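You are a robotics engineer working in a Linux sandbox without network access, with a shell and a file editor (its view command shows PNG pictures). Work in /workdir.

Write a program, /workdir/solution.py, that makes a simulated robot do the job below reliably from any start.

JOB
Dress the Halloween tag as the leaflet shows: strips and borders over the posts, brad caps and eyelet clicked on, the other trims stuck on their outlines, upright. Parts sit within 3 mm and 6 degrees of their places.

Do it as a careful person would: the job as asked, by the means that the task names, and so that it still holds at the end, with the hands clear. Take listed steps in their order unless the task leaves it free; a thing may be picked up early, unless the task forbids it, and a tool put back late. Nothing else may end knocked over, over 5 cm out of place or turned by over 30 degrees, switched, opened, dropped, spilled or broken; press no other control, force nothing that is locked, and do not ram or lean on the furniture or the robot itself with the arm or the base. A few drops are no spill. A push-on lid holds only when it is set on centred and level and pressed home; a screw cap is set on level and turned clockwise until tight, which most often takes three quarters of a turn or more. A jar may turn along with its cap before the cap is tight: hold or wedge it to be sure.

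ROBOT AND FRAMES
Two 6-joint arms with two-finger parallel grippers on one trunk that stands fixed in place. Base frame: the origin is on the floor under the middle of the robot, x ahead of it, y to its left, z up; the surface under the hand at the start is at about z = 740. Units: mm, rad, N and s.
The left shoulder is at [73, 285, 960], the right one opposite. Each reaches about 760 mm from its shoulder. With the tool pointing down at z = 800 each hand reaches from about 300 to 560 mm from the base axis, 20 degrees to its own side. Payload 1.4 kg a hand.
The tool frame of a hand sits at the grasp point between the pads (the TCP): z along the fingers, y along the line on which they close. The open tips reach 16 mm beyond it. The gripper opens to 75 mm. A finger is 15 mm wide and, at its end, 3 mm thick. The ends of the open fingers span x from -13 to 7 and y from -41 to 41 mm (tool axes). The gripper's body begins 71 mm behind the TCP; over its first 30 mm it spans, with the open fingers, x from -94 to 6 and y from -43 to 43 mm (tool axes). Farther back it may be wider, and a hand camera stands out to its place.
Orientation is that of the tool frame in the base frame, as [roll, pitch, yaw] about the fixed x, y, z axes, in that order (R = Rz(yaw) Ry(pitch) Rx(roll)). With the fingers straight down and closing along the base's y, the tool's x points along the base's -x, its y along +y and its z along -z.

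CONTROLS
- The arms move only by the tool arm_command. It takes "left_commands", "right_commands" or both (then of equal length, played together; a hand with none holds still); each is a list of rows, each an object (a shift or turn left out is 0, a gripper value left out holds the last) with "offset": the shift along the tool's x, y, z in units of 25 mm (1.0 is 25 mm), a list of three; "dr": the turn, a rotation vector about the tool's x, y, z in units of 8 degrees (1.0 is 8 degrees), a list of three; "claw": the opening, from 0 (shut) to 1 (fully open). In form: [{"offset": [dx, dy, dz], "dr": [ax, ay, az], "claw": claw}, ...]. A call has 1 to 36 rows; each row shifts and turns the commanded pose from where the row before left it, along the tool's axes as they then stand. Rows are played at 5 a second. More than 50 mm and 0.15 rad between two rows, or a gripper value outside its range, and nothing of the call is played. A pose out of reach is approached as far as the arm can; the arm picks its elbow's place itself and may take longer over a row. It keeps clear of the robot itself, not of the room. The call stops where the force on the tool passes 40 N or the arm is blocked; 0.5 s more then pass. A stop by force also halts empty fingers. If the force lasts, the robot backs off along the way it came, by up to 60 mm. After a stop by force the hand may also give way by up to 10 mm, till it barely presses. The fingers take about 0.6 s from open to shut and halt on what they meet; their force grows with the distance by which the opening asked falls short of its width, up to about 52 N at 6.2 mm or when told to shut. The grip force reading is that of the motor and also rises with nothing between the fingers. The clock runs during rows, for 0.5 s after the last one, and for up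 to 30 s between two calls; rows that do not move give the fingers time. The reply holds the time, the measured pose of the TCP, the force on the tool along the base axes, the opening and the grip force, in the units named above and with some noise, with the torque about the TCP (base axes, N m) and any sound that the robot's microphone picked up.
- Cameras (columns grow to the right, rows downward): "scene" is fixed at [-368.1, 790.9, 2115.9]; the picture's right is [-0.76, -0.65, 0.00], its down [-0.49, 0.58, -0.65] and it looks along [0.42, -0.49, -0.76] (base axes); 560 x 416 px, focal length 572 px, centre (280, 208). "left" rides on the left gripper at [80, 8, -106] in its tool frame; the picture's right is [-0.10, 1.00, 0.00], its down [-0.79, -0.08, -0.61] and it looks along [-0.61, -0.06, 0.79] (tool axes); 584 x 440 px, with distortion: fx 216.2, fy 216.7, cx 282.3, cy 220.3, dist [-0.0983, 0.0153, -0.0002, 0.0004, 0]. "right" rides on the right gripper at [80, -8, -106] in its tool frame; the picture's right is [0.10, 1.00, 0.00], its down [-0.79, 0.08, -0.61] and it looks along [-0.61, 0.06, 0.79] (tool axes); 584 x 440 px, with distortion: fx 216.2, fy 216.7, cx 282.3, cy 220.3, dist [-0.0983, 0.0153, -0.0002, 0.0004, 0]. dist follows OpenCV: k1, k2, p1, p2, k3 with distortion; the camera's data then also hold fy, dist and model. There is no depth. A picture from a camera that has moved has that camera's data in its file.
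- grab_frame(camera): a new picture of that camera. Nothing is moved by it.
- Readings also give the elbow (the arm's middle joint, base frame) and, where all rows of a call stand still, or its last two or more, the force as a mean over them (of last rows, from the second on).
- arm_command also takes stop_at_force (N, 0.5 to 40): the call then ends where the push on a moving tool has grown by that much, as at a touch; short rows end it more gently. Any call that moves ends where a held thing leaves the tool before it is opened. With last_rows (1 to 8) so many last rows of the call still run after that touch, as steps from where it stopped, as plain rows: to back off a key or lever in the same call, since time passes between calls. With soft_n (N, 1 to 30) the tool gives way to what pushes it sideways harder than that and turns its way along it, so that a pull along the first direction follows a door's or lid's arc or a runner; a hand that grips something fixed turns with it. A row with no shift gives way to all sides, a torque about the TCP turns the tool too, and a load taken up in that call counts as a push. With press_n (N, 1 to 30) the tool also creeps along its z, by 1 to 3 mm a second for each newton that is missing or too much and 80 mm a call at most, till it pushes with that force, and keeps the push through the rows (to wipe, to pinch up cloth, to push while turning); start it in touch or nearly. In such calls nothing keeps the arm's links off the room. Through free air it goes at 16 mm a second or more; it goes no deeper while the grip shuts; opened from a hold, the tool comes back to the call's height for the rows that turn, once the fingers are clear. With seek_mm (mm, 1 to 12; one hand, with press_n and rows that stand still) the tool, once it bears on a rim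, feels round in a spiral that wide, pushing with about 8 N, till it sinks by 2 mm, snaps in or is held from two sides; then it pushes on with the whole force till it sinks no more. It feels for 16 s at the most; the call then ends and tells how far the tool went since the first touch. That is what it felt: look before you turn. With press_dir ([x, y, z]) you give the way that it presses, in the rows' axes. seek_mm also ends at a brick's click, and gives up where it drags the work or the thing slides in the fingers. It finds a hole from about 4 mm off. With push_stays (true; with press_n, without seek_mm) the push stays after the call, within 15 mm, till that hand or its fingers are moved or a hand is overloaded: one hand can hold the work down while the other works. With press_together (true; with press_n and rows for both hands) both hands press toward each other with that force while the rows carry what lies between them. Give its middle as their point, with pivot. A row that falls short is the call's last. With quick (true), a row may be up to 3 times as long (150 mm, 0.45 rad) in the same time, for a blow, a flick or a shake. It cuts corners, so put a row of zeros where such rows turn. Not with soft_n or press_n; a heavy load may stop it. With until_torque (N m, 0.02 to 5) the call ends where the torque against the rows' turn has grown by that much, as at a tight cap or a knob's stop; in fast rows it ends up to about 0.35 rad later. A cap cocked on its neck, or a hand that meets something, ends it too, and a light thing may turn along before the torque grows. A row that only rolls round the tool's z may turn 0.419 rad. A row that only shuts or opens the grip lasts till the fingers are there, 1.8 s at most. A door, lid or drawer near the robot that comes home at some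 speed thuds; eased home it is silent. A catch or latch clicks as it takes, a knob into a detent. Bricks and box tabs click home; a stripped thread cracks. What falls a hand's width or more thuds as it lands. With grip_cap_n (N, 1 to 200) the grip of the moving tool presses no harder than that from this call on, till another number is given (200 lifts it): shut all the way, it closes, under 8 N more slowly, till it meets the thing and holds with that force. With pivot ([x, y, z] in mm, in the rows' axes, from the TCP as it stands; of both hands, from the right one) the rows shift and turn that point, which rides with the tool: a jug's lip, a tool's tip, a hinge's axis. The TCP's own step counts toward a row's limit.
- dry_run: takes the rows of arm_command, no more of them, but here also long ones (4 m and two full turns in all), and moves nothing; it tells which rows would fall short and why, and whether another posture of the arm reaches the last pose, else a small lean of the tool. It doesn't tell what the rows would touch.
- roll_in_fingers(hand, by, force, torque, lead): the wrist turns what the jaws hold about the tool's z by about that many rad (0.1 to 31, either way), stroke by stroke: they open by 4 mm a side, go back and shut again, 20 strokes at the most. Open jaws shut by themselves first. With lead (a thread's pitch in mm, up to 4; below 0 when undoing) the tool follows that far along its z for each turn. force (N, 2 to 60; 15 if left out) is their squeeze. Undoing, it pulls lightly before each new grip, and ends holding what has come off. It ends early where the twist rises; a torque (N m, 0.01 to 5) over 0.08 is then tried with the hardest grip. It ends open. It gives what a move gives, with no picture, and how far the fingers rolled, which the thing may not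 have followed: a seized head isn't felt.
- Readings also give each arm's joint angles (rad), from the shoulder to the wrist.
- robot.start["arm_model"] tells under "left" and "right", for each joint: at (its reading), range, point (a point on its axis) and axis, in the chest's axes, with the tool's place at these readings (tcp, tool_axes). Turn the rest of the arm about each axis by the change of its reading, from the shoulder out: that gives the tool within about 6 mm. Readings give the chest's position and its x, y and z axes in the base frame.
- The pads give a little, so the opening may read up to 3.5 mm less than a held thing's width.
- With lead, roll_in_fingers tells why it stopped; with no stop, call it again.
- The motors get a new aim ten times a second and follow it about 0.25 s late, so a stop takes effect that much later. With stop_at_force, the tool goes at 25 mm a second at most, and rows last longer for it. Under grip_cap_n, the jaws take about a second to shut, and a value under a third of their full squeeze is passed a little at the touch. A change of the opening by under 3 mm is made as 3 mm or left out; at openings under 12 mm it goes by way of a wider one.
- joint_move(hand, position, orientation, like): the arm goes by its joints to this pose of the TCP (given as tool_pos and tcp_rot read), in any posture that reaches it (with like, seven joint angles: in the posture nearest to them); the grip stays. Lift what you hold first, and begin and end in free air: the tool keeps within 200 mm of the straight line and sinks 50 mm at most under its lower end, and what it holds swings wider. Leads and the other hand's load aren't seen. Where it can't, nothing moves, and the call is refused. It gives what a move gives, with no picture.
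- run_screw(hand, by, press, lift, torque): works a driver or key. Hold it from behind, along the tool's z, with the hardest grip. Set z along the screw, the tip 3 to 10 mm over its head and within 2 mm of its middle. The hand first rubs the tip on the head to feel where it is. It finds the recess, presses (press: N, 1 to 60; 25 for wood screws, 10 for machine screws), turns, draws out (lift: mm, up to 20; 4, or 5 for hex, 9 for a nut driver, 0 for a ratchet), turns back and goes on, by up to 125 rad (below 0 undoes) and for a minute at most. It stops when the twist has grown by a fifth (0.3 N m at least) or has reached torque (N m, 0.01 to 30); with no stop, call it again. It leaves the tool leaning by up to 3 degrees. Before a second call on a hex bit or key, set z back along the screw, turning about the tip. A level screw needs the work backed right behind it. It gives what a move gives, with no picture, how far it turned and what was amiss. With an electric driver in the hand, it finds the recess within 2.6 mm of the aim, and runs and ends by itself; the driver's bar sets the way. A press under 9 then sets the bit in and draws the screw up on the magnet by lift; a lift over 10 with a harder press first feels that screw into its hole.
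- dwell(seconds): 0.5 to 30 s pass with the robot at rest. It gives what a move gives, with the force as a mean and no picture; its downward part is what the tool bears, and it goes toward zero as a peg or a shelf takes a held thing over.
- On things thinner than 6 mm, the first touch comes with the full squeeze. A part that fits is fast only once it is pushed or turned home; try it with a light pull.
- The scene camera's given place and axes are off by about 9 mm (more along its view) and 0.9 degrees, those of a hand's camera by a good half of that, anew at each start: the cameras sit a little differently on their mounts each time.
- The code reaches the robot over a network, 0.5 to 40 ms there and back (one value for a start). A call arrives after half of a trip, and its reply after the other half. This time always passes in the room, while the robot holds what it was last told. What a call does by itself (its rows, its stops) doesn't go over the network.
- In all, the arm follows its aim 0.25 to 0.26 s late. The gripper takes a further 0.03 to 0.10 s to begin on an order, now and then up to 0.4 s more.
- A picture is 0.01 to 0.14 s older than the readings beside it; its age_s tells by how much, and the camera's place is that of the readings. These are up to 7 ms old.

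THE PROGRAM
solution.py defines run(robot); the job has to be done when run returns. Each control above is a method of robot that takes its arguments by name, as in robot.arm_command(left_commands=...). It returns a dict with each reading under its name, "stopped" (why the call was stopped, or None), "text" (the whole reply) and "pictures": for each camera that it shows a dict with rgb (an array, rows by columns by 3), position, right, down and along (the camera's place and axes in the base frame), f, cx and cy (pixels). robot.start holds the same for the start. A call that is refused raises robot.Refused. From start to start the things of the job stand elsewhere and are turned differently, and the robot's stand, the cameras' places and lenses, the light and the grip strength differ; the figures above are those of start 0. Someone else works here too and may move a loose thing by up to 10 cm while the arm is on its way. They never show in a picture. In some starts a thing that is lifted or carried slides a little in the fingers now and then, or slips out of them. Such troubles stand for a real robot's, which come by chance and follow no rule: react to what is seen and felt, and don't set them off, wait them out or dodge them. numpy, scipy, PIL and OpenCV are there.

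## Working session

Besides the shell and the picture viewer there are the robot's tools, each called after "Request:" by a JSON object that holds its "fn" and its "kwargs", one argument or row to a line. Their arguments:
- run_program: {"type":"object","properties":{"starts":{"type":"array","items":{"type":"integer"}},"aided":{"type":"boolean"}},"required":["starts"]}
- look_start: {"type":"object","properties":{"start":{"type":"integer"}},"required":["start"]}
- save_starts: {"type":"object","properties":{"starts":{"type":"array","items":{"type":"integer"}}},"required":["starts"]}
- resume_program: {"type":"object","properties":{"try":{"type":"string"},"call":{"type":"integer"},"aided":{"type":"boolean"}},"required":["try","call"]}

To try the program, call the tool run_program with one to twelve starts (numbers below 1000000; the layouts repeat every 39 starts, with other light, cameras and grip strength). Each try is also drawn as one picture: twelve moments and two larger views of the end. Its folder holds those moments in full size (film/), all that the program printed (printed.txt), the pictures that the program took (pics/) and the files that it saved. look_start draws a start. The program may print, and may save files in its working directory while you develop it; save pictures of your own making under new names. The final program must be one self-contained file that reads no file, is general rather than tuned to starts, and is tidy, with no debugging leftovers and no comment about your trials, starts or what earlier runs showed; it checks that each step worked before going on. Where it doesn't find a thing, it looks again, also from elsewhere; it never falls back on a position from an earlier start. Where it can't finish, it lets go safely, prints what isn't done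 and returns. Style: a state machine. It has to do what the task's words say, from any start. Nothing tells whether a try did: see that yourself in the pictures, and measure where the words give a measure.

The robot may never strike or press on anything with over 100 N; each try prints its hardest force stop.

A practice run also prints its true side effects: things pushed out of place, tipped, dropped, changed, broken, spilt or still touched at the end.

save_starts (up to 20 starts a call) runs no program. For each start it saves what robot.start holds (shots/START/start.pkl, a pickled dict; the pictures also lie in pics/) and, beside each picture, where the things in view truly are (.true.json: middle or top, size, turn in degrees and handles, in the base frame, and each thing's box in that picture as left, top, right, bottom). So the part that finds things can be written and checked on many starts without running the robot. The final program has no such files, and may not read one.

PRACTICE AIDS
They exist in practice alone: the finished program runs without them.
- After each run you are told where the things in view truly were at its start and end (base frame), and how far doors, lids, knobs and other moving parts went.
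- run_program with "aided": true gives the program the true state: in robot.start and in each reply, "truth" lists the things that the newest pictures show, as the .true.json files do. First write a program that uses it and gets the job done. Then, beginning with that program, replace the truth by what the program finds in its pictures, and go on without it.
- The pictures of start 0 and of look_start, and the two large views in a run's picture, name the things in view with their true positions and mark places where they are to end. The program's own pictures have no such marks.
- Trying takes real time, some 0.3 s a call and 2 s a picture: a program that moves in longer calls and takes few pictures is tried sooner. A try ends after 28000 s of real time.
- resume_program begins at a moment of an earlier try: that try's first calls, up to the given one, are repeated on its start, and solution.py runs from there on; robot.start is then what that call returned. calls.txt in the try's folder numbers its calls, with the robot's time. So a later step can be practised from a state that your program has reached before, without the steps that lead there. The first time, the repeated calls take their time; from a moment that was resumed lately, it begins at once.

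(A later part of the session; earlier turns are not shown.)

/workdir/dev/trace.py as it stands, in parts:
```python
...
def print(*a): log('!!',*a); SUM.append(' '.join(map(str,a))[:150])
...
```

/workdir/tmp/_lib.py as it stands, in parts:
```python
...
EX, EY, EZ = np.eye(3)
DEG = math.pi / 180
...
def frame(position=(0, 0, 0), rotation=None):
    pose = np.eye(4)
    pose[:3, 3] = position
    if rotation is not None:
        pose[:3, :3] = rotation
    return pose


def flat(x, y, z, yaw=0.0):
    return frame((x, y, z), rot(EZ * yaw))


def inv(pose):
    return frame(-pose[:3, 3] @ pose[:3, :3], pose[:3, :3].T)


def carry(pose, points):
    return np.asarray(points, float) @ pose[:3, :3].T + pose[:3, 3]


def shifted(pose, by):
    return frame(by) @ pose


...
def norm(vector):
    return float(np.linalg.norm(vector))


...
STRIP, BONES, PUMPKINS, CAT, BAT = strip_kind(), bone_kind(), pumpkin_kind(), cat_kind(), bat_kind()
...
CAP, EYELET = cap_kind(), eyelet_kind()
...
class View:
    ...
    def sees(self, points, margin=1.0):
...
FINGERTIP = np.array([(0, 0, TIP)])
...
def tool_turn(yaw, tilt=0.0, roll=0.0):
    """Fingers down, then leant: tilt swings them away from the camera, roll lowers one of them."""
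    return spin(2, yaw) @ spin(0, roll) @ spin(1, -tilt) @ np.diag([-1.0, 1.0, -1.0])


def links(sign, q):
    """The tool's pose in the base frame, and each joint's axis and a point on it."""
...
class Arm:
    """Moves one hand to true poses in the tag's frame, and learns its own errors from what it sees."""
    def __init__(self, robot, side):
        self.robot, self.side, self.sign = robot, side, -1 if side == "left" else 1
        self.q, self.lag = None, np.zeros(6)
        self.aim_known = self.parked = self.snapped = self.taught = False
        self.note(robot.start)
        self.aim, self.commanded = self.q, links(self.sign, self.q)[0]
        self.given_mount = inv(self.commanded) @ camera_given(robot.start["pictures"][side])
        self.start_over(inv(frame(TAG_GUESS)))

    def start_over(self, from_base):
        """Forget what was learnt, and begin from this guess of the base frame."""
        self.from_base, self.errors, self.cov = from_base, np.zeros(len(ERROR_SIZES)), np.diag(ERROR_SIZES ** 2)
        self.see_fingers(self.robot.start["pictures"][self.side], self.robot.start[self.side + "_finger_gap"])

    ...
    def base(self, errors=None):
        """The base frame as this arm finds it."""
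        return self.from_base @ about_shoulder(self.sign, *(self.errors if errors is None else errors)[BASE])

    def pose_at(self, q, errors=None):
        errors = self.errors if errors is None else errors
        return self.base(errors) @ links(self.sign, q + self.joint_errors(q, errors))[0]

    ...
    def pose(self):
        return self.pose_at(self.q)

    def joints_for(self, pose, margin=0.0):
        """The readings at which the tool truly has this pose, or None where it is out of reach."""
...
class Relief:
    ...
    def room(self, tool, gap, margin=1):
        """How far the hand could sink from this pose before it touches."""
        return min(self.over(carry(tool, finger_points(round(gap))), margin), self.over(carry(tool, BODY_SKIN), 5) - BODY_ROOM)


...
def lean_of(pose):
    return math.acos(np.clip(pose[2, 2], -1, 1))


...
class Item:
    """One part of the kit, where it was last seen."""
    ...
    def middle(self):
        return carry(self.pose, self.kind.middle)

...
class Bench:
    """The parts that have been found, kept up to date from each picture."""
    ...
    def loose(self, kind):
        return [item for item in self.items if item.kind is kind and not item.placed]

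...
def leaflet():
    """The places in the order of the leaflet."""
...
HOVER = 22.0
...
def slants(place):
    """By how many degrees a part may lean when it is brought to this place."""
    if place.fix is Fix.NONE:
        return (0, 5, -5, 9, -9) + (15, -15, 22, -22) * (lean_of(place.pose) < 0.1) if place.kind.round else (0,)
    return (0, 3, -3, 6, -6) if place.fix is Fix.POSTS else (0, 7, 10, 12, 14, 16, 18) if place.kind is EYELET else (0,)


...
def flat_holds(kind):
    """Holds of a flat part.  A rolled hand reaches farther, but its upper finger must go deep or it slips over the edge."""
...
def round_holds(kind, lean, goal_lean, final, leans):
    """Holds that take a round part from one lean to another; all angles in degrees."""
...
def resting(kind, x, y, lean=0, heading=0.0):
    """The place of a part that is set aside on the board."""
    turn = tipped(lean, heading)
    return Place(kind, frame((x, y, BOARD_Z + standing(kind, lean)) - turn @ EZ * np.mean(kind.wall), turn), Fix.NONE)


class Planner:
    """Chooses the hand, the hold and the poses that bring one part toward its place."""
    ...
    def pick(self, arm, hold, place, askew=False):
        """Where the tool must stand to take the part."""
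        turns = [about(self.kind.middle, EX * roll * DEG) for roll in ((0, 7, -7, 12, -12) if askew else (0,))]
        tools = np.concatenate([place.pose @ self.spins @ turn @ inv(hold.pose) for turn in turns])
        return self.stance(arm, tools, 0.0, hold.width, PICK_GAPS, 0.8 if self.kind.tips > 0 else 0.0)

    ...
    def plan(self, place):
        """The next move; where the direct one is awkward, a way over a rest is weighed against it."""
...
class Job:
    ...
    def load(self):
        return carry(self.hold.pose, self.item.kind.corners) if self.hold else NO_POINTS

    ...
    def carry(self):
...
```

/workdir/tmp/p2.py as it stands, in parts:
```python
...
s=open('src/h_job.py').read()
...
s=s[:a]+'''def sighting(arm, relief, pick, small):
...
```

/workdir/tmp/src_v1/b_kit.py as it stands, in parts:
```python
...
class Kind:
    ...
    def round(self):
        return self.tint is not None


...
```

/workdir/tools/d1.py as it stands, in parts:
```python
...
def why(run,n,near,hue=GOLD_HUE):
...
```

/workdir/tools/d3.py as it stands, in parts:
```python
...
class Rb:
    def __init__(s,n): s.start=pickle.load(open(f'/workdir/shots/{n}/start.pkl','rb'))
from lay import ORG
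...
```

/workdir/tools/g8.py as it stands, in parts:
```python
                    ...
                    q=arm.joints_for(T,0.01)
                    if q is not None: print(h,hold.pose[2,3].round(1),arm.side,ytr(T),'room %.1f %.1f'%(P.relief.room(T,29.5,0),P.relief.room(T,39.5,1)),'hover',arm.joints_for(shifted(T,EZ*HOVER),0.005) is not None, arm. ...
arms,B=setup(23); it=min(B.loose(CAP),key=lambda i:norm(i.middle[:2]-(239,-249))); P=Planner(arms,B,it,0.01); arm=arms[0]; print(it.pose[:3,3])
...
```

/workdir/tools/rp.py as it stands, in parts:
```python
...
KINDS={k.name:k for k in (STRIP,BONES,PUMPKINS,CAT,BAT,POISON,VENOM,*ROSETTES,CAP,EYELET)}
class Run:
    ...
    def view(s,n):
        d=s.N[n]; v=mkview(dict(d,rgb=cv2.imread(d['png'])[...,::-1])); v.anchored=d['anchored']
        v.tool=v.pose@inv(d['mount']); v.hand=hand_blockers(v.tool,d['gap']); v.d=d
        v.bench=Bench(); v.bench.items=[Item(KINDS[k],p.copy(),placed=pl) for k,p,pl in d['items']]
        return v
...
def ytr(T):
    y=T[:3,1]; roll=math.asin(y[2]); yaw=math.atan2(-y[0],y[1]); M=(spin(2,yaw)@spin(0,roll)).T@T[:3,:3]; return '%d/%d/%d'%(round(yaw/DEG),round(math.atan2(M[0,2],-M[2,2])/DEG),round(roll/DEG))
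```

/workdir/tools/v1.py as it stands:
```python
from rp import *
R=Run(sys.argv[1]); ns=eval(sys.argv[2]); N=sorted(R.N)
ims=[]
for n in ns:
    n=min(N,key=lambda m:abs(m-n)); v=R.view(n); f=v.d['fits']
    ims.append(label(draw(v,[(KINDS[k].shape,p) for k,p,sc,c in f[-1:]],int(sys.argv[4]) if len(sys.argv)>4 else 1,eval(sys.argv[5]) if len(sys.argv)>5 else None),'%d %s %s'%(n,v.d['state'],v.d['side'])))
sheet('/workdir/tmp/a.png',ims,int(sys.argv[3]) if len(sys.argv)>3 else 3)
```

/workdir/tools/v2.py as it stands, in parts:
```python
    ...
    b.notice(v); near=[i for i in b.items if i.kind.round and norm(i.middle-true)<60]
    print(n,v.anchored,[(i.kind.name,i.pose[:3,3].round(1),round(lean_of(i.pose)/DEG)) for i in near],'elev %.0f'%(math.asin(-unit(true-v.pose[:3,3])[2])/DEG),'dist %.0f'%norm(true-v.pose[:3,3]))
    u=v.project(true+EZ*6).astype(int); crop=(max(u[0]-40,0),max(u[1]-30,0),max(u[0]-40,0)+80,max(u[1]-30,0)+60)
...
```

```bash
cd /workdir/tools && cat > pl.py <<'EOF'
from rp import *
class Rb:
    def __init__(s,n): s.start=pickle.load(open(f'/workdir/shots/{n}/start.pkl','rb'))
def state(run,n):
    R=Run(run); rb=Rb(0); arms=[Arm(rb,'left'),Arm(rb,'right')]
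    for a in arms:
        d=[v for v in R.V if v['side']==a.side and v['n']<=n][-1]; a.errors,a.from_base,a.given_mount,a.q=d['errors'].copy(),d['from_base'],d['given_mount'],d['q']; a.parked=d['n']!=n
    i=[k for k,v in enumerate(R.V) if v['n']==n][0]; d=R.V[min(i+1,len(R.V)-1)]
    B=Bench(); B.items=[Item(KINDS[k],p.copy(),placed=pl) for k,p,pl in d['items']]
    return arms,B
def show(P,plan):
    if not plan: return None
    put=P.put(plan.arm,plan.hold,plan.place)
    return '%s c%.1f pick %s %s gap %.0f q3 %.2f -> %s %s lean %.0f put %s q3 %.2f'%(plan.arm.side,plan.cost,plan.pick.tool[:3,3],ytr(plan.pick.tool),plan.pick.gap,plan.arm.joints_for(plan.pick.tool)[2],plan.place.fix.name,plan.place.pose[:3,3],lean_of(plan.place.pose)/DEG,ytr(put.tool),plan.arm.joints_for(put.tool)[2])
def tryplan(run,n,k,near=None):
    arms,B=state(run,n); place=leaflet()[k]; its=B.loose(place.kind); it=min(its,key=lambda i:norm(i.middle[:2]-(near or (0,0))))
    print(run,n,it.kind.name,it.pose[:3,3],'lean %.0f head %.0f'%(lean_of(it.pose)/DEG,math.atan2(it.pose[1,2],it.pose[0,2])/DEG),[a.base()[:3,3] for a in arms])
    for m in (0.06,0.01):
        P=Planner(arms,B,it,m); print('  ',m,show(P,P.plan(place)))
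    return arms,B,it,place,P
EOF
cat > p1.py <<'EOF'
from pl import *
for n in (863,867): arms,B,it,place,P=tryplan('047_start530',n,15)
arms,B,it,place,P=tryplan('047_start526',535,15)
print([ (h.cost,) for h in round_holds(EYELET,92,92,False,slants(resting(EYELET,0,0,92)))[:3]], P.spots)
R=Run('047_start524'); print([(v['n'],v['state']) for v in R.V if v['state']=='choose'])
R=Run('047_start516'); print([(v['n'],v['state']) for v in R.V if v['state']=='choose'])
EOF
python p1.py; cd ../runs; grep -h -B12 SLOW 047_start510/trace.txt | grep "^\[\|SLOW" | cut -c1-90 | uniq | tail -40
```

```text
047_start530 863 eyelet [ -36.13 -137.34    4.26] lean 92 head -89 [array([-421.74,  -38.01, -757.87]), array([-427.15,  -30.84, -754.68])]
   0.06 right c12.8 pick [ -36.01 -143.84   11.33] 91/0/0 gap 32 q3 1.65 -> NONE [ -50.   -146.      4.27] lean 92 put 90/0/0 q3 1.74
   0.01 right c12.6 pick [ -36.01 -143.84   11.33] 91/0/0 gap 32 q3 1.65 -> NONE [ -96.   -100.      4.27] lean 92 put 0/0/0 q3 1.75
047_start530 867 eyelet [ -36.02 -137.59    4.28] lean 92 head -88 [array([-421.74,  -38.01, -757.87]), array([-427.28,  -30.82, -754.65])]
   0.06 right c10.6 pick [ -35.58 -152.05   14.75] -88/-33/0 gap 32 q3 2.05 -> CLICK [104.   0.   0.] lean 0 put 45/49/0 q3 1.58
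   0.01 right c10.6 pick [ -35.58 -152.05   14.75] -88/-33/0 gap 32 q3 2.05 -> CLICK [104.   0.   0.] lean 0 put 45/49/0 q3 1.58
047_start526 535 eyelet [ 149.82 -282.2     4.29] lean 92 head 162 [array([-356.07,   21.7 , -760.5 ]), array([-386.29,   14.79, -755.15])]
   0.06 right c12.6 pick [ 143.03 -279.98   12.19] -18/8/0 gap 32 q3 1.10 -> NONE [  52.   -203.46    4.27] lean 92 put -60/8/0 q3 1.74
   0.01 right c12.6 pick [ 143.03 -279.98   12.19] -18/8/0 gap 32 q3 1.10 -> NONE [  52.   -203.46    4.27] lean 92 put -60/8/0 q3 1.74
[(np.float64(0.6395691142411437),), (np.float64(0.640629709706026),), (np.float64(0.6674095194283971),)] [array([  20, -100]), array([100, -90]), array([  70, -140]), array([ -30, -130]), array([  50, -200]), array([ -20, -190]), array([ 120, -230]), array([-100, -100])]
[(355, 'choose'), (361, 'choose'), (367, 'choose'), (371, 'choose')]
[(249, 'choose'), (471, 'choose'), (474, 'choose'), (515, 'choose')]
[778 t966 r2631 c29] PRESS 
   SLOW call 784 87 s for 2.1
[785 t976 r2777 c29] CHECK 
   SLOW call 788 100 s for 3.0
[789 t979 r2907 c30] CHOOSE eye(-180,-100,92) gre(-8,-272,0) gre(-24,-276,0) pur(-58,-2,0)
[789 t979 r2907 c30] APPROACH purple rosette left at [-58.4  -2.4  19.2] -45/8/0 gap 37 co
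   SLOW call 791 109 s for 2.8
[792 t982 r3038 c30] REACH 
   SLOW call 793 66 s for 1.5
   SLOW call 794 45 s for 1.0
   SLOW call 796 44 s for 0.9
   SLOW call 797 45 s for 0.9
   SLOW call 798 81 s for 2.1
   SLOW call 799 44 s for 0.9
   SLOW call 801 52 s for 1.0
   SLOW call 802 62 s for 0.9
   SLOW call 806 59 s for 0.9
   SLOW call 807 56 s for 0.9
   SLOW call 808 46 s for 0.9
   SLOW call 809 46 s for 0.7
   SLOW call 810 65 s for 0.9
   SLOW call 811 43 s for 0.9
   SLOW call 812 56 s for 0.9
   SLOW call 813 58 s for 0.9
   SLOW call 814 48 s for 0.7
[821 t1011 r4155 c31] LAY goal [-59.  -0.   0.] -60/1/0 open 34
[853 t1040 r4195 c31] RELEASE 
   SLOW call 854 56 s for 1.0
   SLOW call 856 146 s for 2.3
[856 t1043 r4404 c31] PRESS 
   SLOW call 858 71 s for 1.0
   SLOW call 859 74 s for 1.1
   SLOW call 860 115 s for 1.7
[939 t1148 r4833 c33] LAY goal [-59. -28.   0.] -90/-1/0 open 34
[966 t1173 r4871 c33] RELEASE 
   SLOW call 967 58 s for 0.9
   SLOW call 969 141 s for 2.4
[969 t1176 r5080 c33] PRESS 
   SLOW call 971 89 s for 1.0
   SLOW call 972 129 s for 1.3
```

```bash
cd /workdir/runs; sed -n '/^\[821 /,/^\[86[0-9] /p' 047_start510/trace.txt | grep -v SLOW | cut -c1-140; echo; for s in 530 520 525 510; do echo $s; grep -v SLOW 047_start$s/trace.txt | grep -B6 "have not met" | cut -c1-140; done
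```

```text
[821 t1011 r4155 c31] LAY goal [-59.  -0.   0.] -60/1/0 open 34
     steer 4: [2.1 3.3] -> [1.9 0.5]
     steer 2: [3.1 3.6] -> [0.9 0.1]
   look #830 l tag=0.89/132 d[-0.9 -1.4  0.1] tool [-60.6  -1.2  17.8] -61/2/1
     fit purple rosette 0.80/0.80/37 moved [ 0.  -0.1  0.1] -> [-60.   -2.4   1.2] lean 0.7 yaw -60.6
     hold True [-0.8 -0.4 16.6] anchors [-60.   -2.4   1.2] gap 22.3 
     steer 8: [2.6 0. ] -> [1.7 0. ]
     steer 4: [1.7 0. ] -> [1.6 0. ]
     steer 4: [4.3 0.4] -> [1.4 1. ]
     steer 4: [3.3 2.2] -> [2.3 0.7]
[853 t1040 r4195 c31] RELEASE 
   look #855 l tag=0.89/121 d[ 0.6  1.7 -0.3] tool [-59.8  -1.5  15.9] -60/2/2
     fit purple rosette 0.90/0.90/53 moved [-0.2 -1.1  0. ] -> [-59.2  -1.1   0. ] lean 0.2 yaw 0.3
     fault purple rosette 0.37 
[856 t1043 r4404 c31] PRESS 
   look #857 l tag=0.88/145 d[ 0.1 -0.3  0.1] tool [-60.2  -4.1  38.2] -61/2/2
     fit purple rosette 0.89/0.89/50 moved [0.2 0.  0. ] -> [-59.  -1.   0.] lean 0.4 yaw 0.3
     fault purple rosette 0.35 
     steer 0: [3.7 4. ] -> [3.7 4. ]
[863 t1052 r4708 c31] CHECK 

530
     fault green rosette 0.19 
[788 t943 r1948 c27] PRESS 
   look #789 r tag=0.88/108 d[-0.3  0.2 -0.3] tool [-61.1 -31.   41. ] 60/0/0
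     fit green rosette 0.81/0.78/47 moved [ 0.  -0.1 -0. ] -> [-59.3 -28.6  -0. ] lean 0.2 yaw -0.1
     fault green rosette 0.21 
     steer 0: [0.5 1.1] -> [0.5 1.1]
!! Setback in press: the fingertips have not met the green rosette
520
     fault poison label 0.18 
[450 t573 r1347 c17] PRESS 
   look #451 r tag=0.84/159 d[-0.  -0.6 -0.6] tool [-27.   19.   37.5] 0/33/1
     fit poison label 1.00/1.00/79 moved [0.1 0.2 0. ] -> [-20.1  20.2  -0. ] lean 0.5 yaw -0.1
     fault poison label 0.12 
     steer 0: [1.  2.3] -> [1.  2.3]
!! Setback in press: the fingertips have not met the poison label
525
     fault poison label 0.37 
[379 t471 r1217 c15] PRESS 
   look #380 r tag=0.90/256 d[-0.  -0.3 -0.5] tool [-20.8  20.2  38.2] 90/10/0
     fit poison label 1.00/1.00/79 moved [-0.1 -0.2 -0. ] -> [-20.9  21.    0. ] lean 1.3 yaw 0.1
     fault poison label 0.35 
     steer 0: [2.8 0.2] -> [2.8 0.2]
!! Setback in press: the fingertips have not met the poison label
510
     fault green rosette 0.43 
[898 t1098 r4774 c32] PRESS 
   look #899 r tag=0.82/89 d[-0.9  0.2 -0.5] tool [-61.9 -33.1  41. ] 60/30/0
     fit green rosette 0.80/0.83/44 moved [0.  0.2 0. ] -> [-58.6 -29.   -0. ] lean 0.5 yaw 0.3
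     fault green rosette 0.36 
     steer 0: [0.7 0.2] -> [0.7 0.2]
!! Setback in press: the fingertips have not met the green rosette
```

```bash
cd /workdir/tools && cat > p2.py <<'EOF'
from rp import *
import re
# presses: tool heights
for run in sorted(glob.glob('/workdir/runs/047_*')):
    M=pickle.load(open(run+'/moves.pkl','rb')); V=pickle.load(open(run+'/views.pkl','rb')); T=open(run+'/trace.txt').read(); out=[]
    arm=Arm.__new__(Arm)
    for i,m in enumerate(M):
        if m['state']=='press' and len(m['aims'])==9 and np.allclose(m['aims'][3],m['aims'][5]):
            d=[v for v in V if v['n']<=m['n'] and v['side']==m['side']][-1]; arm.sign=1 if m['side']=='right' else -1; arm.errors,arm.from_base=d['errors'],d['from_base']
            k,p=d['fits'][-1][:2]; top=carry(p,EZ*KINDS[k].height)
            f=lambda q:(lambda T:carry(T,FINGERTIP[0]+EX*5.5*np.clip(-T[2,0]/0.1,-1,1))-top)(arm.pose_at(q))
            a,b=f(m['q0']),f(m['q1']); out.append('%s %.1f>%.1f(%.0f>%.0f)'%(k[:3],a[2],b[2],norm(a[:2]),norm(b[:2])))
    print(run[-3:],' '.join(out))
print()
for run in sorted(glob.glob('/workdir/runs/047_*')+glob.glob('/workdir/runs/042_*')):
    M=pickle.load(open(run+'/moves.pkl','rb')); T=open(run+'/trace.txt').read(); out=[]; last=-5
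    snaps={int(n) for n in re.findall(r"call (\d+) \['heard: snap",T)}
    for m in M:
        if m['state']=='click':
            s=1 if m['side']=='right' else -1; d=carry(links(s,m['q1'])[0],(0,0,17))-carry(links(s,m['q0'])[0],(0,0,17))
            out.append(('| ' if m['n']>last+1 else '')+'%s%.0f/%.0f%s%s'%('e'*(m['gap']>16),norm(d[:2]),-d[2],'*'*(m['n']+1 in snaps),'B'*bool(m.get('stopped')))); last=m['n']
    print(run[-3:],' '.join(out))
EOF
python p2.py
```

```text
509 cat -0.7>-0.3(1>1) bat -0.1>0.1(2>2) poi 0.3>1.8(1>1) ven -0.3>-0.1(2>3) ora -0.4>0.5(3>4) pur 0.3>0.5(1>2) gre -0.1>0.6(1>1)
510 cat 2.1>0.5(3>1) bat 2.3>-0.4(1>2) poi 0.5>0.1(1>1) ven 0.2>0.6(2>2) ora 0.0>0.3(1>2) pur 2.7>-0.6(2>5) pur 2.2>1.7(2>5) gre 0.6>4.2(0>1)
514 cat 2.7>1.3(1>0) bat -0.1>0.2(1>1) bat -0.4>-0.2(1>1) poi -0.3>0.2(3>3) ven 0.1>0.0(1>1) ora -0.1>0.7(1>1) pur 0.1>0.7(1>1)
516 poi 1.0>0.5(1>2) ven -0.0>0.2(1>2) ora 0.3>0.8(1>1) pur -0.3>0.1(1>1) gre -0.1>0.9(1>2)
518 cat -1.1>-0.4(1>1) bat -0.5>1.3(2>2) poi -0.5>0.3(1>1) ven 0.1>0.2(0>1) ora 0.2>0.5(0>1) pur -0.0>0.8(0>1) gre -0.2>0.4(2>2)
520 cat -0.6>-0.1(1>2) bat 0.3>1.0(2>1) poi 1.7>5.2(1>2) poi -0.2>0.1(1>1) ven 0.1>1.3(2>0) ora -0.0>1.3(0>1) pur -0.0>0.7(1>2) gre -0.2>-0.3(1>1)
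522 cat -0.9>-0.5(0>0) bat 0.5>-0.5(0>1) poi 0.3>0.1(2>2) ven 0.8>0.1(2>2) ora -0.4>-0.2(1>1) pur 0.1>0.3(1>1) gre 0.5>0.7(1>1)
524 cat 0.2>0.7(1>1) bat -0.1>1.1(0>1) poi 0.2>0.7(3>3) ven 0.8>0.1(1>1) ora 0.5>0.5(1>1) pur 1.1>0.3(2>2) gre -0.3>0.2(1>2)
525 cat -0.7>-0.3(2>3) bat 1.5>0.3(1>0) poi 0.4>4.0(1>1) poi -0.7>-0.3(3>3) ven 0.8>0.3(0>1) ora -0.4>0.3(1>0) pur -0.2>0.3(1>1) gre -0.4>0.6(2>3)
526 cat 1.5>0.3(2>2) bat -1.8>-1.1(3>3) poi 0.3>0.0(1>1) ven -0.6>-0.1(1>1) ora -0.3>-0.0(0>1) pur -0.5>-0.3(2>2) gre -0.4>0.2(0>0)
527 cat -0.6>-0.2(1>1) bat -0.3>-0.2(0>1) poi 0.6>0.2(1>1) ven -1.0>-0.7(2>3) ven -1.0>-0.7(1>2) ora -0.0>0.7(2>1) pur -1.5>-1.4(4>5) gre -0.2>-1.8(2>5)
530 cat -1.0>-0.9(1>2) bat 0.0>-0.3(1>2) poi -0.5>0.9(1>2) ven -0.5>0.3(0>0) ora -0.2>0.3(1>1) pur -0.2>0.3(0>2) gre 0.7>3.5(0>1) gre 0.3>0.8(1>1)

468 | 1/4* | 2/3* | 1/3* | 2/2*
469 | 1/1* | 1/2* | 1/1* | 1/2*
470 | 1/2* | 1/4* | 1/2* | 1/2*
473 | 1/2* | 1/2* | 1/1* | 2/3* | e1/1*
475 | 1/2* | 2/-2* | 2/1* | 2/0*
478 | 1/1* | 1/2* | 4/4 2/-0 0/0 | 0/1* | 1/3* | e1/2*
481 | 0/2* | 0/2* | 1/0* | 1/2*
483 | 1/2* | 1/3* | 0/3* | 0/3*
486 | 1/2* | 1/4* | 0/3* | 2/2* | e3/3 e1/0 e4/2B | e1/0 e1/-1 e2/3B
489 | 0/3* | 3/6 1/0 1/0 | 1/4* | 1/4* | 1/2* | e0/-0 e1/2*
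495 | 2/3* | 1/5* | 1/3* | 1/3* | e1/2*
499 | 1/2* | 0/3* | 1/2* | 1/1* | e1/4*
509 | 1/2* | 1/2* | 2/1* | e0/0 e3/3B
510 | 1/1* | 1/1* | 0/1* | 1/5*
514 | 1/2* | 0/3* | 1/1*
516 | 1/1* | 1/1* | 1/3* | e2/3*
518 | 0/2* | 1/2* | 0/1* | 0/2* | e1/3*
520 | 1/3* | 2/4* | 0/3* | 0/1* | e3/5*B
522 | 1/3* | 1/3* | 0/5* | 0/4*
524 | 1/1* | 3/2 4/3 2/2 | 3/5 1/1 1/1 | 0/0* | e1/2*
525 | 0/2* | 2/2* | 0/2* | 1/1* | e1/3*
526 | 0/1* | 1/2* | 1/1* | 0/2*
527 | 2/2* | 2/3* | 0/1* | 1/5* | e1/2*
530 | 1/1* | 1/2* | 1/5* | 2/3 0/0 0/-0 | 1/3*
```

```bash
cd /workdir/tools && cat > p3.py <<'EOF'
from pl import *
from d1 import why
arms,B,it,place,P=tryplan('047_start516',471,8)
print([(i.kind.name,i.pose[:3,3],i.placed) for i in B.items if i.kind in(BONES,PUMPKINS,CAT)])
for hold in flat_holds(CAT):
    for arm in arms:
        a,b=P.pick(arm,hold,P.here),P.put(arm,hold,place)
        if a or b: print(arm.side,ytr(place.pose@inv(hold.pose)),(place.pose@inv(hold.pose))[:3,3],'c%.1f'%hold.cost,a and round(a.cost,1),b and round(b.cost,1))
for n in (355,361): arms,B,it,place,P=tryplan('047_start524',n,7,(-212,-171))
why('047_start522',553,np.array([-193,-132,-4]))
EOF
python p3.py | cut -c1-200 | head -50; sed -n '/^\[179 /,/^\[205 /p' ../runs/047_start516/trace.txt | grep "look\|fit\|confirm" | cut -c1-130; python v1.py 047_start516 "[195,198,202,205]" 4 2 "(200,150)"; cp ../tmp/a.png ../tmp/b.png;  python v1.py 047_start522 "[553,561]" 2 2 "(192,60,392,210)"; python -c "
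import cv2,numpy as np
a=cv2.imread('../tmp/a.png'); b=cv2.imread('../tmp/b.png'); a=np.pad(a,((0,0),(0,b.shape[1]-a.shape[1]),(0,0))); cv2.imwrite('../tmp/a.png',np.vstack([b,a]))"
```

```text
047_start516 471 cat picture [-38.91 230.01   2.97] lean 0 head -175 [array([-549.18,   19.12, -757.38]), array([-511.  ,   13.49, -757.88])]
   0.06 None
   0.01 None
[('pumpkin border', array([-100.26,    0.29,    2.75]), True), ('bone border', array([75.67,  0.65,  2.94]), False), ('cat picture', array([-38.91, 230.01,   2.97]), False)]
left -90/0/0 [33.   0.  16.3] c1.5 0.9 None
left 90/0/0 [33.   0.  16.3] c1.5 0.9 None
left -90/8/0 [33.   -0.97 17.18] c2.1 0.9 None
left 90/8/0 [33.    0.97 17.18] c2.1 1.0 None
left -90/0/0 [33.  14.  16.3] c2.1 0.9 None
left 90/0/0 [33.  14.  16.3] c2.1 0.9 None
left -90/0/0 [ 33.  -14.   16.3] c2.1 0.9 None
left 90/0/0 [ 33.  -14.   16.3] c2.1 0.9 None
left -90/-8/0 [33.    0.97 17.18] c2.5 0.9 None
left 90/-8/0 [33.   -0.97 17.18] c2.5 1.0 None
left -90/0/0 [33.  26.  16.3] c2.6 0.9 None
left 90/0/0 [33.  26.  16.3] c2.6 0.9 None
left -90/0/0 [ 33.  -26.   16.3] c2.6 0.9 None
left 90/0/0 [ 33.  -26.   16.3] c2.6 0.9 None
left -90/8/0 [33.   13.03 17.18] c2.6 0.9 None
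left 90/8/0 [33.   14.97 17.18] c2.6 1.0 None
left -90/8/0 [ 33.   -14.97  17.18] c2.6 0.9 None
left 90/8/0 [ 33.   -13.03  17.18] c2.6 1.0 None
left -90/16/0 [33.   -0.84 17.72] c2.9 1.0 None
left 90/16/0 [33.    0.84 17.72] c2.9 1.0 None
left -90/-8/0 [33.   14.97 17.18] c3.1 0.9 None
left 90/-8/0 [33.   13.03 17.18] c3.1 0.9 None
left -90/-8/0 [ 33.   -13.03  17.18] c3.1 0.9 None
left 90/-8/0 [ 33.   -14.97  17.18] c3.1 1.0 None
left -90/8/0 [33.   25.03 17.18] c3.1 0.9 None
left 90/8/0 [33.   26.97 17.18] c3.1 1.0 None
left -90/8/0 [ 33.   -26.97  17.18] c3.1 0.9 None
left 90/8/0 [ 33.   -25.03  17.18] c3.1 1.0 None
left -90/16/0 [33.   13.16 17.72] c3.5 1.0 None
left 90/16/0 [33.   14.84 17.72] c3.5 1.0 None
left -90/16/0 [ 33.   -14.84  17.72] c3.5 1.0 None
left 90/16/0 [ 33.   -13.16  17.72] c3.5 1.0 None
left -90/-8/0 [33.   26.97 17.18] c3.6 0.9 None
left 90/-8/0 [33.   25.03 17.18] c3.6 0.9 None
left -90/-8/0 [ 33.   -25.03  17.18] c3.6 0.9 None
left 90/-8/0 [ 33.   -26.97  17.18] c3.6 1.0 None
left -90/22/0 [33.    0.83 17.91] c3.6 1.0 None
left 90/22/0 [33.   -0.83 17.91] c3.6 1.1 None
left -90/-17/0 [33.    0.57 17.73] c3.8 0.9 None
right -90/-17/0 [33.    0.57 17.73] c3.8 None 15.5
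left 90/-17/0 [33.   -0.57 17.73] c3.8 1.0 None
left -90/16/0 [33.   25.16 17.72] c4.0 1.0 None
left 90/16/0 [33.   26.84 17.72] c4.0 1.0 None
left -90/16/0 [ 33.   -26.84  17.72] c4.0 0.9 None
left 90/16/0 [ 33.   -25.16  17.72] c4.0 1.1 None
left -90/22/0 [33.   14.83 17.91] c4.2 1.0 None
   look #183 l tag=0.78/215 d[-0.3  0.2  0.2] tool [71.8 32.1 27. ] -90/48/16
     fit bone border 0.47/0.44/60 moved [ 0.1  0.  -0. ] -> [76.4  0.8 13.5] lean 6.4 yaw 0.3
     fit bone border 0.62/0.62/80 moved [1.1 1.2 0.6] -> [77.3  2.  14.1] lean 5.9 yaw 1.4
   look #186 l tag=0.75/200 d[-0.3  0.1  0.3] tool [72.4 31.4 24.7] -90/48/16
     fit bone border 0.47/0.32/61 moved [-0.1  0.   0.2] -> [76.5  0.3 11.5] lean 6.5 yaw 0.1
     fit bone border 0.56/0.39/81 moved [-0.8  1.6  0. ] -> [75.7  1.9 11.3] lean 5.8 yaw -0.7
   look #188 l tag=0.76/177 d[ 0.2 -0.1  0.5] tool [71.6 33.2 20.1] -90/47/16
     fit bone border 0.35/0.26/53 moved [ 0.3  0.  -0.3] -> [75.7  3.7  6.4] lean 5.6 yaw -0.4
     fit bone border 0.39/0.31/58 moved [1.  2.8 1. ] -> [76.5  6.5  7.6] lean 7.8 yaw -0.9
   look #194 l tag=0.85/399 d[ 0.7  0.4 -0.4] tool [24.3 31.9 44.8] -29/35/0
     fit bone border 0.31/0.29/67 moved [-0.5  0.6 -0.2] -> [75.5  0.6  2.8] lean 2.6 yaw -1.1
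   look #199 r tag=0.89/436 d[ 1.2 -1.8  0.2] tool [ 43.1 -60.4  47.4] 58/35/0
     fit bone border 0.34/0.31/73 moved [-0.9 -1.  -0.7] -> [75.1 -1.   2.3] lean 2.5 yaw -0.4
   look #202 r tag=0.85/346 d[-0.1 -0.8 -0.7] tool [ 7.6  0.5 44.5] -1/35/0
     fit bone border 0.41/0.35/83 moved [-1.1  0.1 -1.6] -> [74.9  0.1  1.4] lean 0.4 yaw -0.7
   look #205 r tag=0.91/370 d[-1.6  0.8 -0.1] tool [ 28.8 -53.6  38.2] 90/29/-4
     confirm True bone border [76.5 10.9  2.9] lean 1 yaw 0 
```

View /workdir/tmp/a.png

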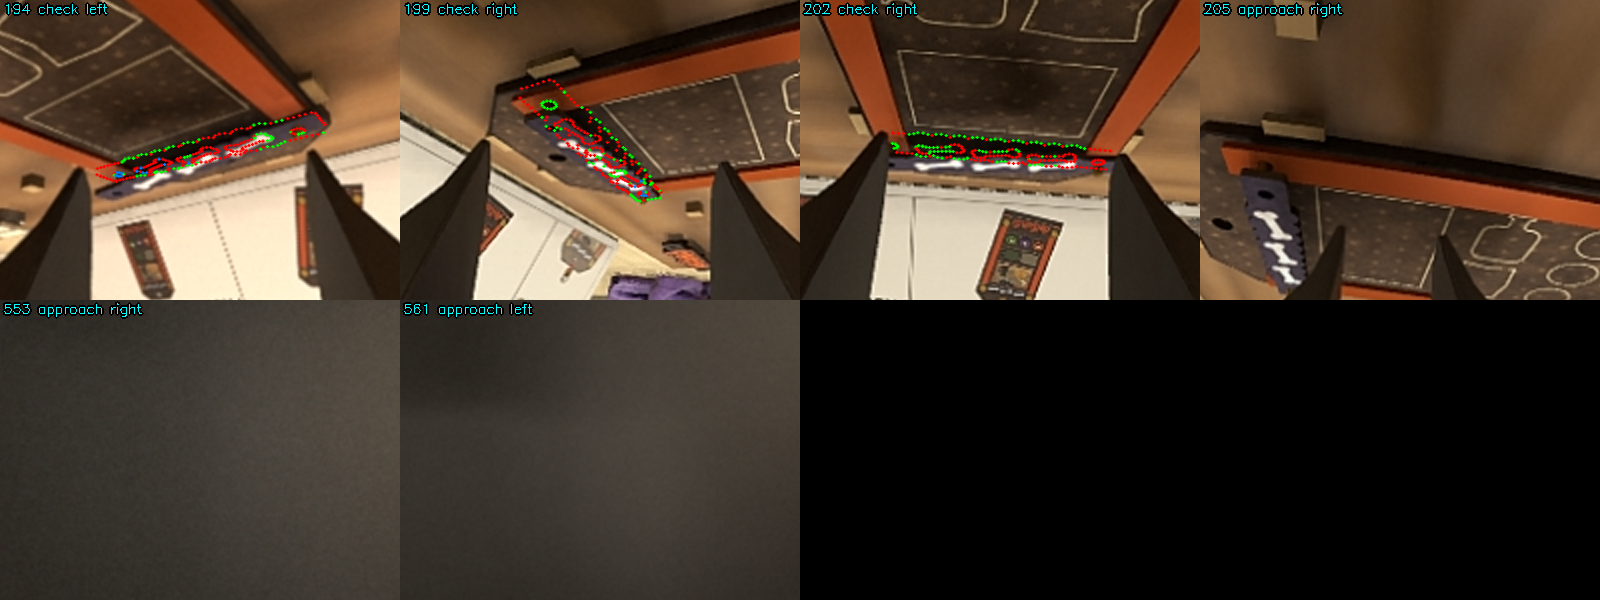

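```bash
cd /workdir/tools && cat > p3.py <<'EOF'
from pl import *
arms,B,it,place,P=tryplan('047_start516',471,8)
for hold in flat_holds(CAT):
    T=place.pose@inv(hold.pose)
    for arm in arms:
        q=arm.joints_for(T,-0.05)
        if q is not None and abs(T[1,3]-20*(1 if arm.side=='left' else -1))<8: print(arm.side[0],ytr(T),T[1,3].round(),'q3 %.2f room %.1f'%(q[2],P.relief.room(T,57,0)),'hover',arm.joints_for(shifted(T,EZ*HOVER),0.005) is not None,end=' | ')
print()
for n in (355,361): arms,B,it,place,P=tryplan('047_start524',n,7,(-212,-171))
for arm in arms:
  for tilt in (-33,-26,-17,-8,0):
    out=[]
    for yaw in range(-45,46,15):
        R=tool_turn(yaw*DEG,tilt*DEG); T=frame(it.middle+EZ*-1.5-R@(0,0,12.5),R); q=arm.joints_for(T,0.01)
        if q is not None: out.append('%d(r%.1f%s)'%(yaw,P.relief.room(T,22,0),'' if arm.joints_for(shifted(T,EZ*HOVER),0.005) is not None else ' nohover'))
    print(arm.side,tilt,out)
R=Run('047_start522')
for n in (553,561):
    v=R.view(n); d=v.d; a=Arm.__new__(Arm); a.sign=1 if d['side']=='right' else -1; a.errors,a.from_base=d['errors'],d['from_base']; print(carry(inv(a.base()),v.pose[:3,3]),carry(inv(frame((-390,-35,-753))),v.pose[:3,3]))
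EOF
python p3.py | cut -c1-1500; python v1.py 047_start522 "[553,561,558]" 3 1
```

```text
047_start516 471 cat picture [-38.91 230.01   2.97] lean 0 head -175 [array([-549.18,   19.12, -757.38]), array([-511.  ,   13.49, -757.88])]
   0.06 None
   0.01 None
r -90/-17/0 -13.0 q3 0.60 room 1.5 hover True | r -90/-17/0 -25.0 q3 0.67 room -3.0 hover True | r 90/28/0 -27.0 q3 0.32 room 1.5 hover False | r -90/-26/0 -14.0 q3 0.79 room -2.4 hover True | r -90/-26/0 -26.0 q3 0.83 room -6.3 hover True | r 90/34/0 -17.0 q3 0.57 room 1.6 hover True | r -90/-33/0 -14.0 q3 0.88 room -6.8 hover True | r 90/39/0 -18.0 q3 0.73 room 1.6 hover True | r -90/-33/0 -26.0 q3 0.91 room -6.2 hover True | r 90/44/0 -20.0 q3 0.85 room 1.5 hover True | r 90/48/0 -20.0 q3 0.92 room -1.2 hover True | 
047_start524 355 brad cap [-212.6  -170.79  -13.01] lean 0 head -120 [array([-356.12,  -86.01, -756.73]), array([-378.4 ,  -80.02, -753.89])]
   0.06 None
   0.01 None
047_start524 361 brad cap [-212.6  -170.79  -13.01] lean 0 head -120 [array([-355.62,  -86.48, -756.54]), array([-378.4 ,  -80.02, -753.89])]
   0.06 None
   0.01 None
left -33 ['-15(r-27.8 nohover)', '0(r-27.8 nohover)', '15(r-22.9 nohover)']
left -26 ['-15(r-14.7 nohover)', '0(r-14.7 nohover)', '15(r-10.7 nohover)']
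left -17 ['0(r0.2 nohover)']
left -8 []
left 0 []
right -33 ['-30(r-27.8 nohover)', '-15(r-27.8 nohover)', '0(r-27.8)', '15(r-22.9)', '30(r-11.1 nohover)']
right -26 ['-15(r-14.7 nohover)', '0(r-14.7)', '15(r-10.7)']
right -17 ['-15(r0.2 nohover)', '0(r0.2)', '15(r0.2)']
right -8 ['0(r1.2)']
right 0 []
[ 159.33 -122.04  886.31] [ 131.42 -125.06  888.31]
[120.14 -99.98 902.13] [125.57 -99.26 900.6 ]
```

View /workdir/tmp/a.png

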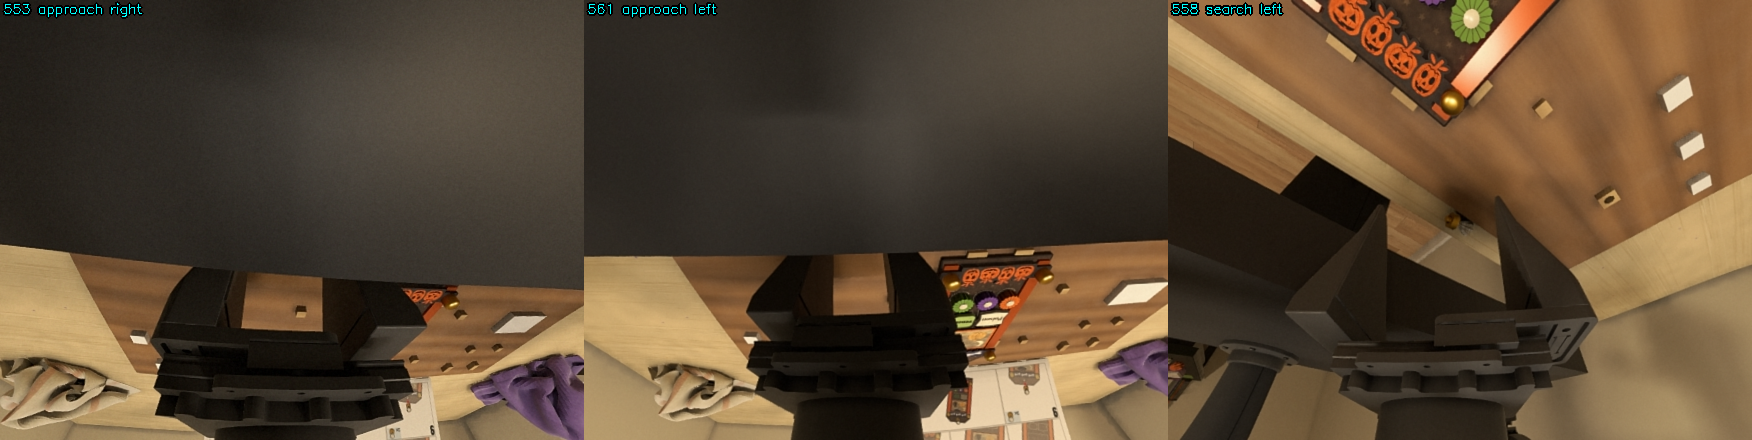

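```bash
cd /workdir/tools && cat > p3.py <<'EOF'
from pl import *
from d1 import why
arms,B,it,place,P=tryplan('047_start524',361,7,(-212,-171))
arm=arms[1]
for hold in round_holds(CAP,0,0,True,(0,)):
    T=P.here.pose@flat(0,0,0,0)@inv(hold.pose)
    if T[2,0]>0.05: print(ytr(T),T[:3,3],hold.pose[:3,3],'c%.1f'%hold.cost,arm.joints_for(T,0.01) is not None,arm.joints_for(shifted(T,EZ*HOVER),0.005) is not None,'room %.1f %.1f'%(P.relief.room(T,16,0),P.relief.room(T,19,0)),bool(P.put(arm,hold,place)))
import io,contextlib as cl
def w(*a):
    f=io.StringIO()
    with cl.redirect_stdout(f): why(*a)
    print(a[:2],' '.join(l.split('[')[0].replace('brad ','').replace('merit ','').replace('  ','')+';' for l in f.getvalue().splitlines()[1:]))
w('047_start514',347,np.array([-98,-107,3])); w('047_start514',352,np.array([-98,-107,3]))
w('047_start509',307,np.array([-199,-18,-7])); w('047_start509',310,np.array([-199,-18,-7]))
w('047_start524',283,np.array([-26,-133,3]));w('047_start524',286,np.array([-26,-133,3]))
R=Run('047_start516')
for v in R.V:
    vv=R.view(v['n']); p=np.array([-210,111,-7.])
    if norm(vv.pose[:3,3]-p)<300 and vv.sees(p[None]).all() and v['state'] in('wake','search'): print('dist %.0f'%norm(vv.pose[:3,3]-p),end=' '); w('047_start516',v['n'],p)
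EOF
python p3.py | cut -c1-420
```

```text
047_start524 361 brad cap [-212.6  -170.79  -13.01] lean 0 head -120 [array([-355.62,  -86.48, -756.54]), array([-378.4 ,  -80.02, -753.89])]
   0.06 None
   0.01 None
0/-8/0 [-213.7  -170.79    5.18] [-3.63  0.   17.86] c1.8 False False room 2.5 2.5 True
0/-8/0 [-213.57 -170.79    6.17] [-3.63  0.   18.86] c2.3 False False room 3.5 3.5 True
0/-17/0 [-214.   -170.79    5.72] [-6.82  0.   17.5 ] c2.7 True False room 2.5 2.5 True
0/-8/0 [-213.43 -170.79    7.16] [-3.63  0.   19.86] c3.2 False False room 4.5 4.5 True
0/-17/0 [-213.17 -170.79    6.72] [-6.32  0.   18.7 ] c3.2 True False room 3.5 3.5 True
0/-26/0 [-213.37 -170.79    5.88] [-8.97  0.   16.64] c3.8 True False room 2.5 2.5 True
0/-26/0 [-212.3  -170.79    6.92] [-8.47  0.   18.04] c4.4 True False room -10.5 -10.5 True
0/-17/0 [-214.43 -170.79    7.73] [-7.82  0.   19.3 ] c4.6 True False room 4.5 4.5 True
0/-33/0 [-212.88 -170.79    5.74] [-10.45   0.    15.57] c4.9 True False room -7.5 -7.5 True
0/-8/0 [-213.29 -170.79    8.15] [-3.63  0.   20.86] c5.1 False False room 5.5 5.5 True
0/-33/0 [-212.23 -170.79    6.75] [-10.45   0.    16.77] c5.4 True False room -6.5 -6.5 True
0/-26/0 [-212.4  -170.79    7.86] [-8.97  0.   18.84] c5.7 True False room -9.5 -9.5 True
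0/-33/0 [-211.57 -170.79    7.75] [-10.45   0.    17.97] c6.6 True False room -22.0 -22.0 True
('047_start514', 347)  level -5.0 seen 1.0 old 1;  cap 0 1.10 fit 0.87/20 total 1.54 ;  cap 180 0.77 fit 0.51/20 total 1.02 ;  cap 90 1.03 fit 0.92/22 total 1.49 ;  eyelet 92 0.82 fit 0.30/16 total 0.97 ;  eyelet 120 0.93 fit 0.25/13 total 1.06 ;  eyelet 65 0.50 fit 0.29/15 total 0.65 ;  eyelet 0 0.07 fit 0.24/12 total 0.19 ;  eyelet 180 0.42 fit 0.16/9 total 0.50 ;
('047_start514', 352)  level -5.0 seen 0.9546485260770975 old 1;  cap 0 0.75 fit 0.59/13 total 1.05 ;  cap 180 0.42 fit 0.24/9 total 0.54 ;  cap 90 0.75 fit 0.91/20 total 1.21 ;  eyelet 92 0.62 fit 0.15/7 total 0.69 ;  eyelet 120 0.32 fit 0.24/10 total 0.43 ;  eyelet 65 0.35 fit 0.23/11 total 0.47 ;  eyelet 0 -0.26 fit 0.20/7 total -0.16 ;  eyelet 180 0.01 fit 0.13/7 total 0.08 ;
('047_start509', 307)  level -13.0 seen 1.0 old 1;  cap 0 0.92 fit 0.95/21 total 1.40 ;  cap 180 0.83 fit 0.71/27 total 1.18 ;  cap 90 0.81 fit 0.64/14 total 1.13 ;  eyelet 92 0.66 fit 0.28/12 total 0.80 ;  eyelet 120 0.53 fit 0.22/10 total 0.64 ;  eyelet 65 0.33 fit 0.30/13 total 0.49 ;  eyelet 0 -0.46 fit 0.14/6 total -0.39 ;  eyelet 180 0.25 fit 0.20/10 total 0.35 ;
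('047_start509', 310)  level -13.0 seen 1.0 old 1;  cap 0 0.99 fit 0.96/22 total 1.47 ;  cap 180 1.16 fit 0.79/30 total 1.56 ;  cap 90 0.85 fit 0.74/17 total 1.22 ;  eyelet 92 0.74 fit 0.31/14 total 0.90 ;  eyelet 120 0.56 fit 0.26/12 total 0.69 ;  eyelet 65 0.42 fit 0.41/19 total 0.63 ;  eyelet 0 -0.28 fit 0.30/14 total -0.13 ;  eyelet 180 0.26 fit 0.26/14 total 0.39 ;
('047_start524', 283)  level -5.0 seen 1.0 old 1;  cap 0 1.09 fit 0.87/20 total 1.53 ;  cap 180 0.75 fit 0.54/21 total 1.02 ;  cap 90 1.01 fit 0.88/21 total 1.45 ;  eyelet 92 0.66 fit 0.36/18 total 0.84 ;  eyelet 120 0.85 fit 0.31/16 total 1.00 ;  eyelet 65 0.35 fit 0.34/16 total 0.52 ;  eyelet 0 -0.15 fit 0.28/14 total -0.01 ;  eyelet 180 0.60 fit 0.16/9 total 0.68 ;
('047_start524', 286)  level -5.0 seen 1.0 old 1;  cap 0 1.06 fit 0.78/18 total 1.45 ;  cap 180 0.67 fit 0.49/19 total 0.92 ;  cap 90 0.97 fit 0.96/23 total 1.45 ;  eyelet 92 0.80 fit 0.25/12 total 0.93 ;  eyelet 120 0.68 fit 0.20/12 total 0.78 ;  eyelet 65 0.43 fit 0.26/12 total 0.56 ;  eyelet 0 -0.23 fit 0.27/13 total -0.09 ;  eyelet 180 0.87 fit 0.14/8 total 0.94 ;
dist 271 ('047_start516', 9)  level -13.0 seen 1.0 old 0;  cap 0 0.57 fit 0.82/14 total 0.98 ;  cap 180 0.42 fit 0.44/14 total 0.64 ;  cap 90 0.47 fit 0.71/12 total 0.82 ;  eyelet 92 0.24 fit 0.28/12 total 0.38 ;  eyelet 120 0.10 fit 0.35/15 total 0.28 ;  eyelet 65 -0.07 fit 0.21/8 total 0.03 ;  eyelet 0 -0.63 fit 0.18/6 total -0.53 ;  eyelet 180 -0.18 fit 0.29/12 total -0.03 ;
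dist 266 ('047_start516', 12)  level -13.0 seen 1.0 old 0;  cap 0 0.91 fit 1.00/16 total 1.41 ;  cap 180 0.69 fit 0.52/16 total 0.95 ;  cap 90 0.92 fit 0.65/20 total 1.24 ;  eyelet 92 0.73 fit 0.30/11 total 0.88 ;  eyelet 120 0.50 fit 0.27/11 total 0.63 ;  eyelet 65 0.53 fit 0.33/13 total 0.69 ;  eyelet 0 0.09 fit 0.21/7 total 0.19 ;  eyelet 180 0.07 fit 0.30/12 total 0.22 ;
dist 187 ('047_start516', 21)  level -13.0 seen 1.0 old 0;  cap 0 0.77 fit 1.00/25 total 1.27 ;  cap 180 0.47 fit 0.62/25 total 0.78 ;  cap 90 0.64 fit 0.58/14 total 0.93 ;  eyelet 92 0.93 fit 0.32/19 total 1.09 ;  eyelet 120 0.79 fit 0.17/10 total 0.88 ;  eyelet 65 0.61 fit 0.26/16 total 0.74 ;  eyelet 0 0.07 fit 0.08/4 total 0.11 ;  eyelet 180 0.12 fit 0.22/12 total 0.23 ;
dist 284 ('047_start516', 38)  level -13.0 seen 0.7142857142857143 old 1;  cap 0 0.53 fit 1.00/18 total 1.03 ;  cap 180 0.51 fit 0.67/16 total 0.84 ;  cap 90 0.44 fit 0.94/16 total 0.92 ;  eyelet 92 0.51 fit 0.43/13 total 0.72 ;  eyelet 120 0.40 fit 0.43/10 total 0.61 ;  eyelet 65 0.36 fit 0.52/14 total 0.62 ;  eyelet 0 0.32 fit 0.76/16 total 0.70 ;  eyelet 180 -0.19 fit 0.25/10 total -0.07 ;
dist 240 ('047_start516', 74)  level -13.0 seen 1.0 old 1;  cap 0 1.03 fit 0.88/14 total 1.47 ;  cap 180 0.67 fit 0.44/14 total 0.89 ;  cap 90 0.94 fit 0.82/14 total 1.35 ;  eyelet 92 0.93 fit 0.45/15 total 1.16 ;  eyelet 120 0.70 fit 0.23/8 total 0.81 ;  eyelet 65 0.64 fit 0.32/11 total 0.81 ;  eyelet 0 0.21 fit 0.23/7 total 0.33 ;  eyelet 180 0.17 fit 0.26/11 total 0.30 ;
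dist 282 ('047_start516', 77)  level -13.0 seen 1.0 old 1;  cap 0 1.00 fit 0.95/18 total 1.47 ;  cap 180 0.71 fit 0.46/16 total 0.94 ;  cap 90 0.89 fit 0.90/18 total 1.34 ;  eyelet 92 0.86 fit 0.24/11 total 0.98 ;  eyelet 120 0.71 fit 0.29/13 total 0.86 ;  eyelet 65 0.74 fit 0.26/12 total 0.87 ;  eyelet 0 0.47 fit 0.26/12 total 0.60 ;  eyelet 180 0.23 fit 0.18/9 total 0.32 ;
dist 190 ('047_start516', 85)  level -13.0 seen 1.0 old 1;  cap 0 0.66 fit 0.96/25 total 1.15 ;  cap 180 0.44 fit 0.61/25 total 0.75 ;  cap 90 0.54 fit 0.58/15 total 0.83 ;  eyelet 92 0.18 fit 0.19/13 total 0.27 ;  eyelet 120 0.14 fit 0.25/18 total 0.26 ;  eyelet 65 -0.13 fit 0.19/11 total -0.03 ;  eyelet 0 -0.57 fit 0.22/11 total -0.46 ;  eyelet 180 -0.03 fit 0.23/13 total 0.08 ;
dist 230 ('047_start516', 410)  level -13.0 seen 1.0 old 1;  cap 0 0.83 fit 0.89/25 total 1.28 ;  cap 180 0.61 fit 0.59/26 total 0.91 ;  cap 90 0.72 fit 0.68/19 total 1.06 ;  eyelet 92 0.73 fit 0.41/16 total 0.93 ;  eyelet 120 0.63 fit 0.24/10 total 0.75 ;  eyelet 65 0.37 fit 0.40/17 total 0.58 ;  eyelet 0 -0.05 fit 0.28/12 total 0.09 ;  eyelet 180 0.10 fit 0.22/13 total 0.21 ;
dist 254 ('047_start516', 413)  level -13.0 seen 1.0 old 1;  cap 0 0.99 fit 0.97/29 total 1.47 ;  cap 180 0.75 fit 0.64/29 total 1.07 ;  cap 90 0.89 fit 1.00/30 total 1.39 ;  eyelet 92 0.77 fit 0.21/15 total 0.87 ;  eyelet 120 0.72 fit 0.20/14 total 0.82 ;  eyelet 65 0.41 fit 0.35/24 total 0.58 ;  eyelet 0 -0.19 fit 0.26/18 total -0.06 ;  eyelet 180 0.24 fit 0.24/16 total 0.36 ;
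dist 187 ('047_start516', 419)  level -13.0 seen 1.0 old 1;  cap 0 0.64 fit 0.95/20 total 1.12 ;  cap 180 0.42 fit 0.54/20 total 0.69 ;  cap 90 0.51 fit 0.62/13 total 0.82 ;  eyelet 92 0.16 fit 0.27/13 total 0.29 ;  eyelet 120 0.15 fit 0.23/12 total 0.26 ;  eyelet 65 -0.16 fit 0.25/12 total -0.03 ;  eyelet 0 -0.53 fit 0.23/9 total -0.41 ;  eyelet 180 0.03 fit 0.27/13 total 0.16 ;
```

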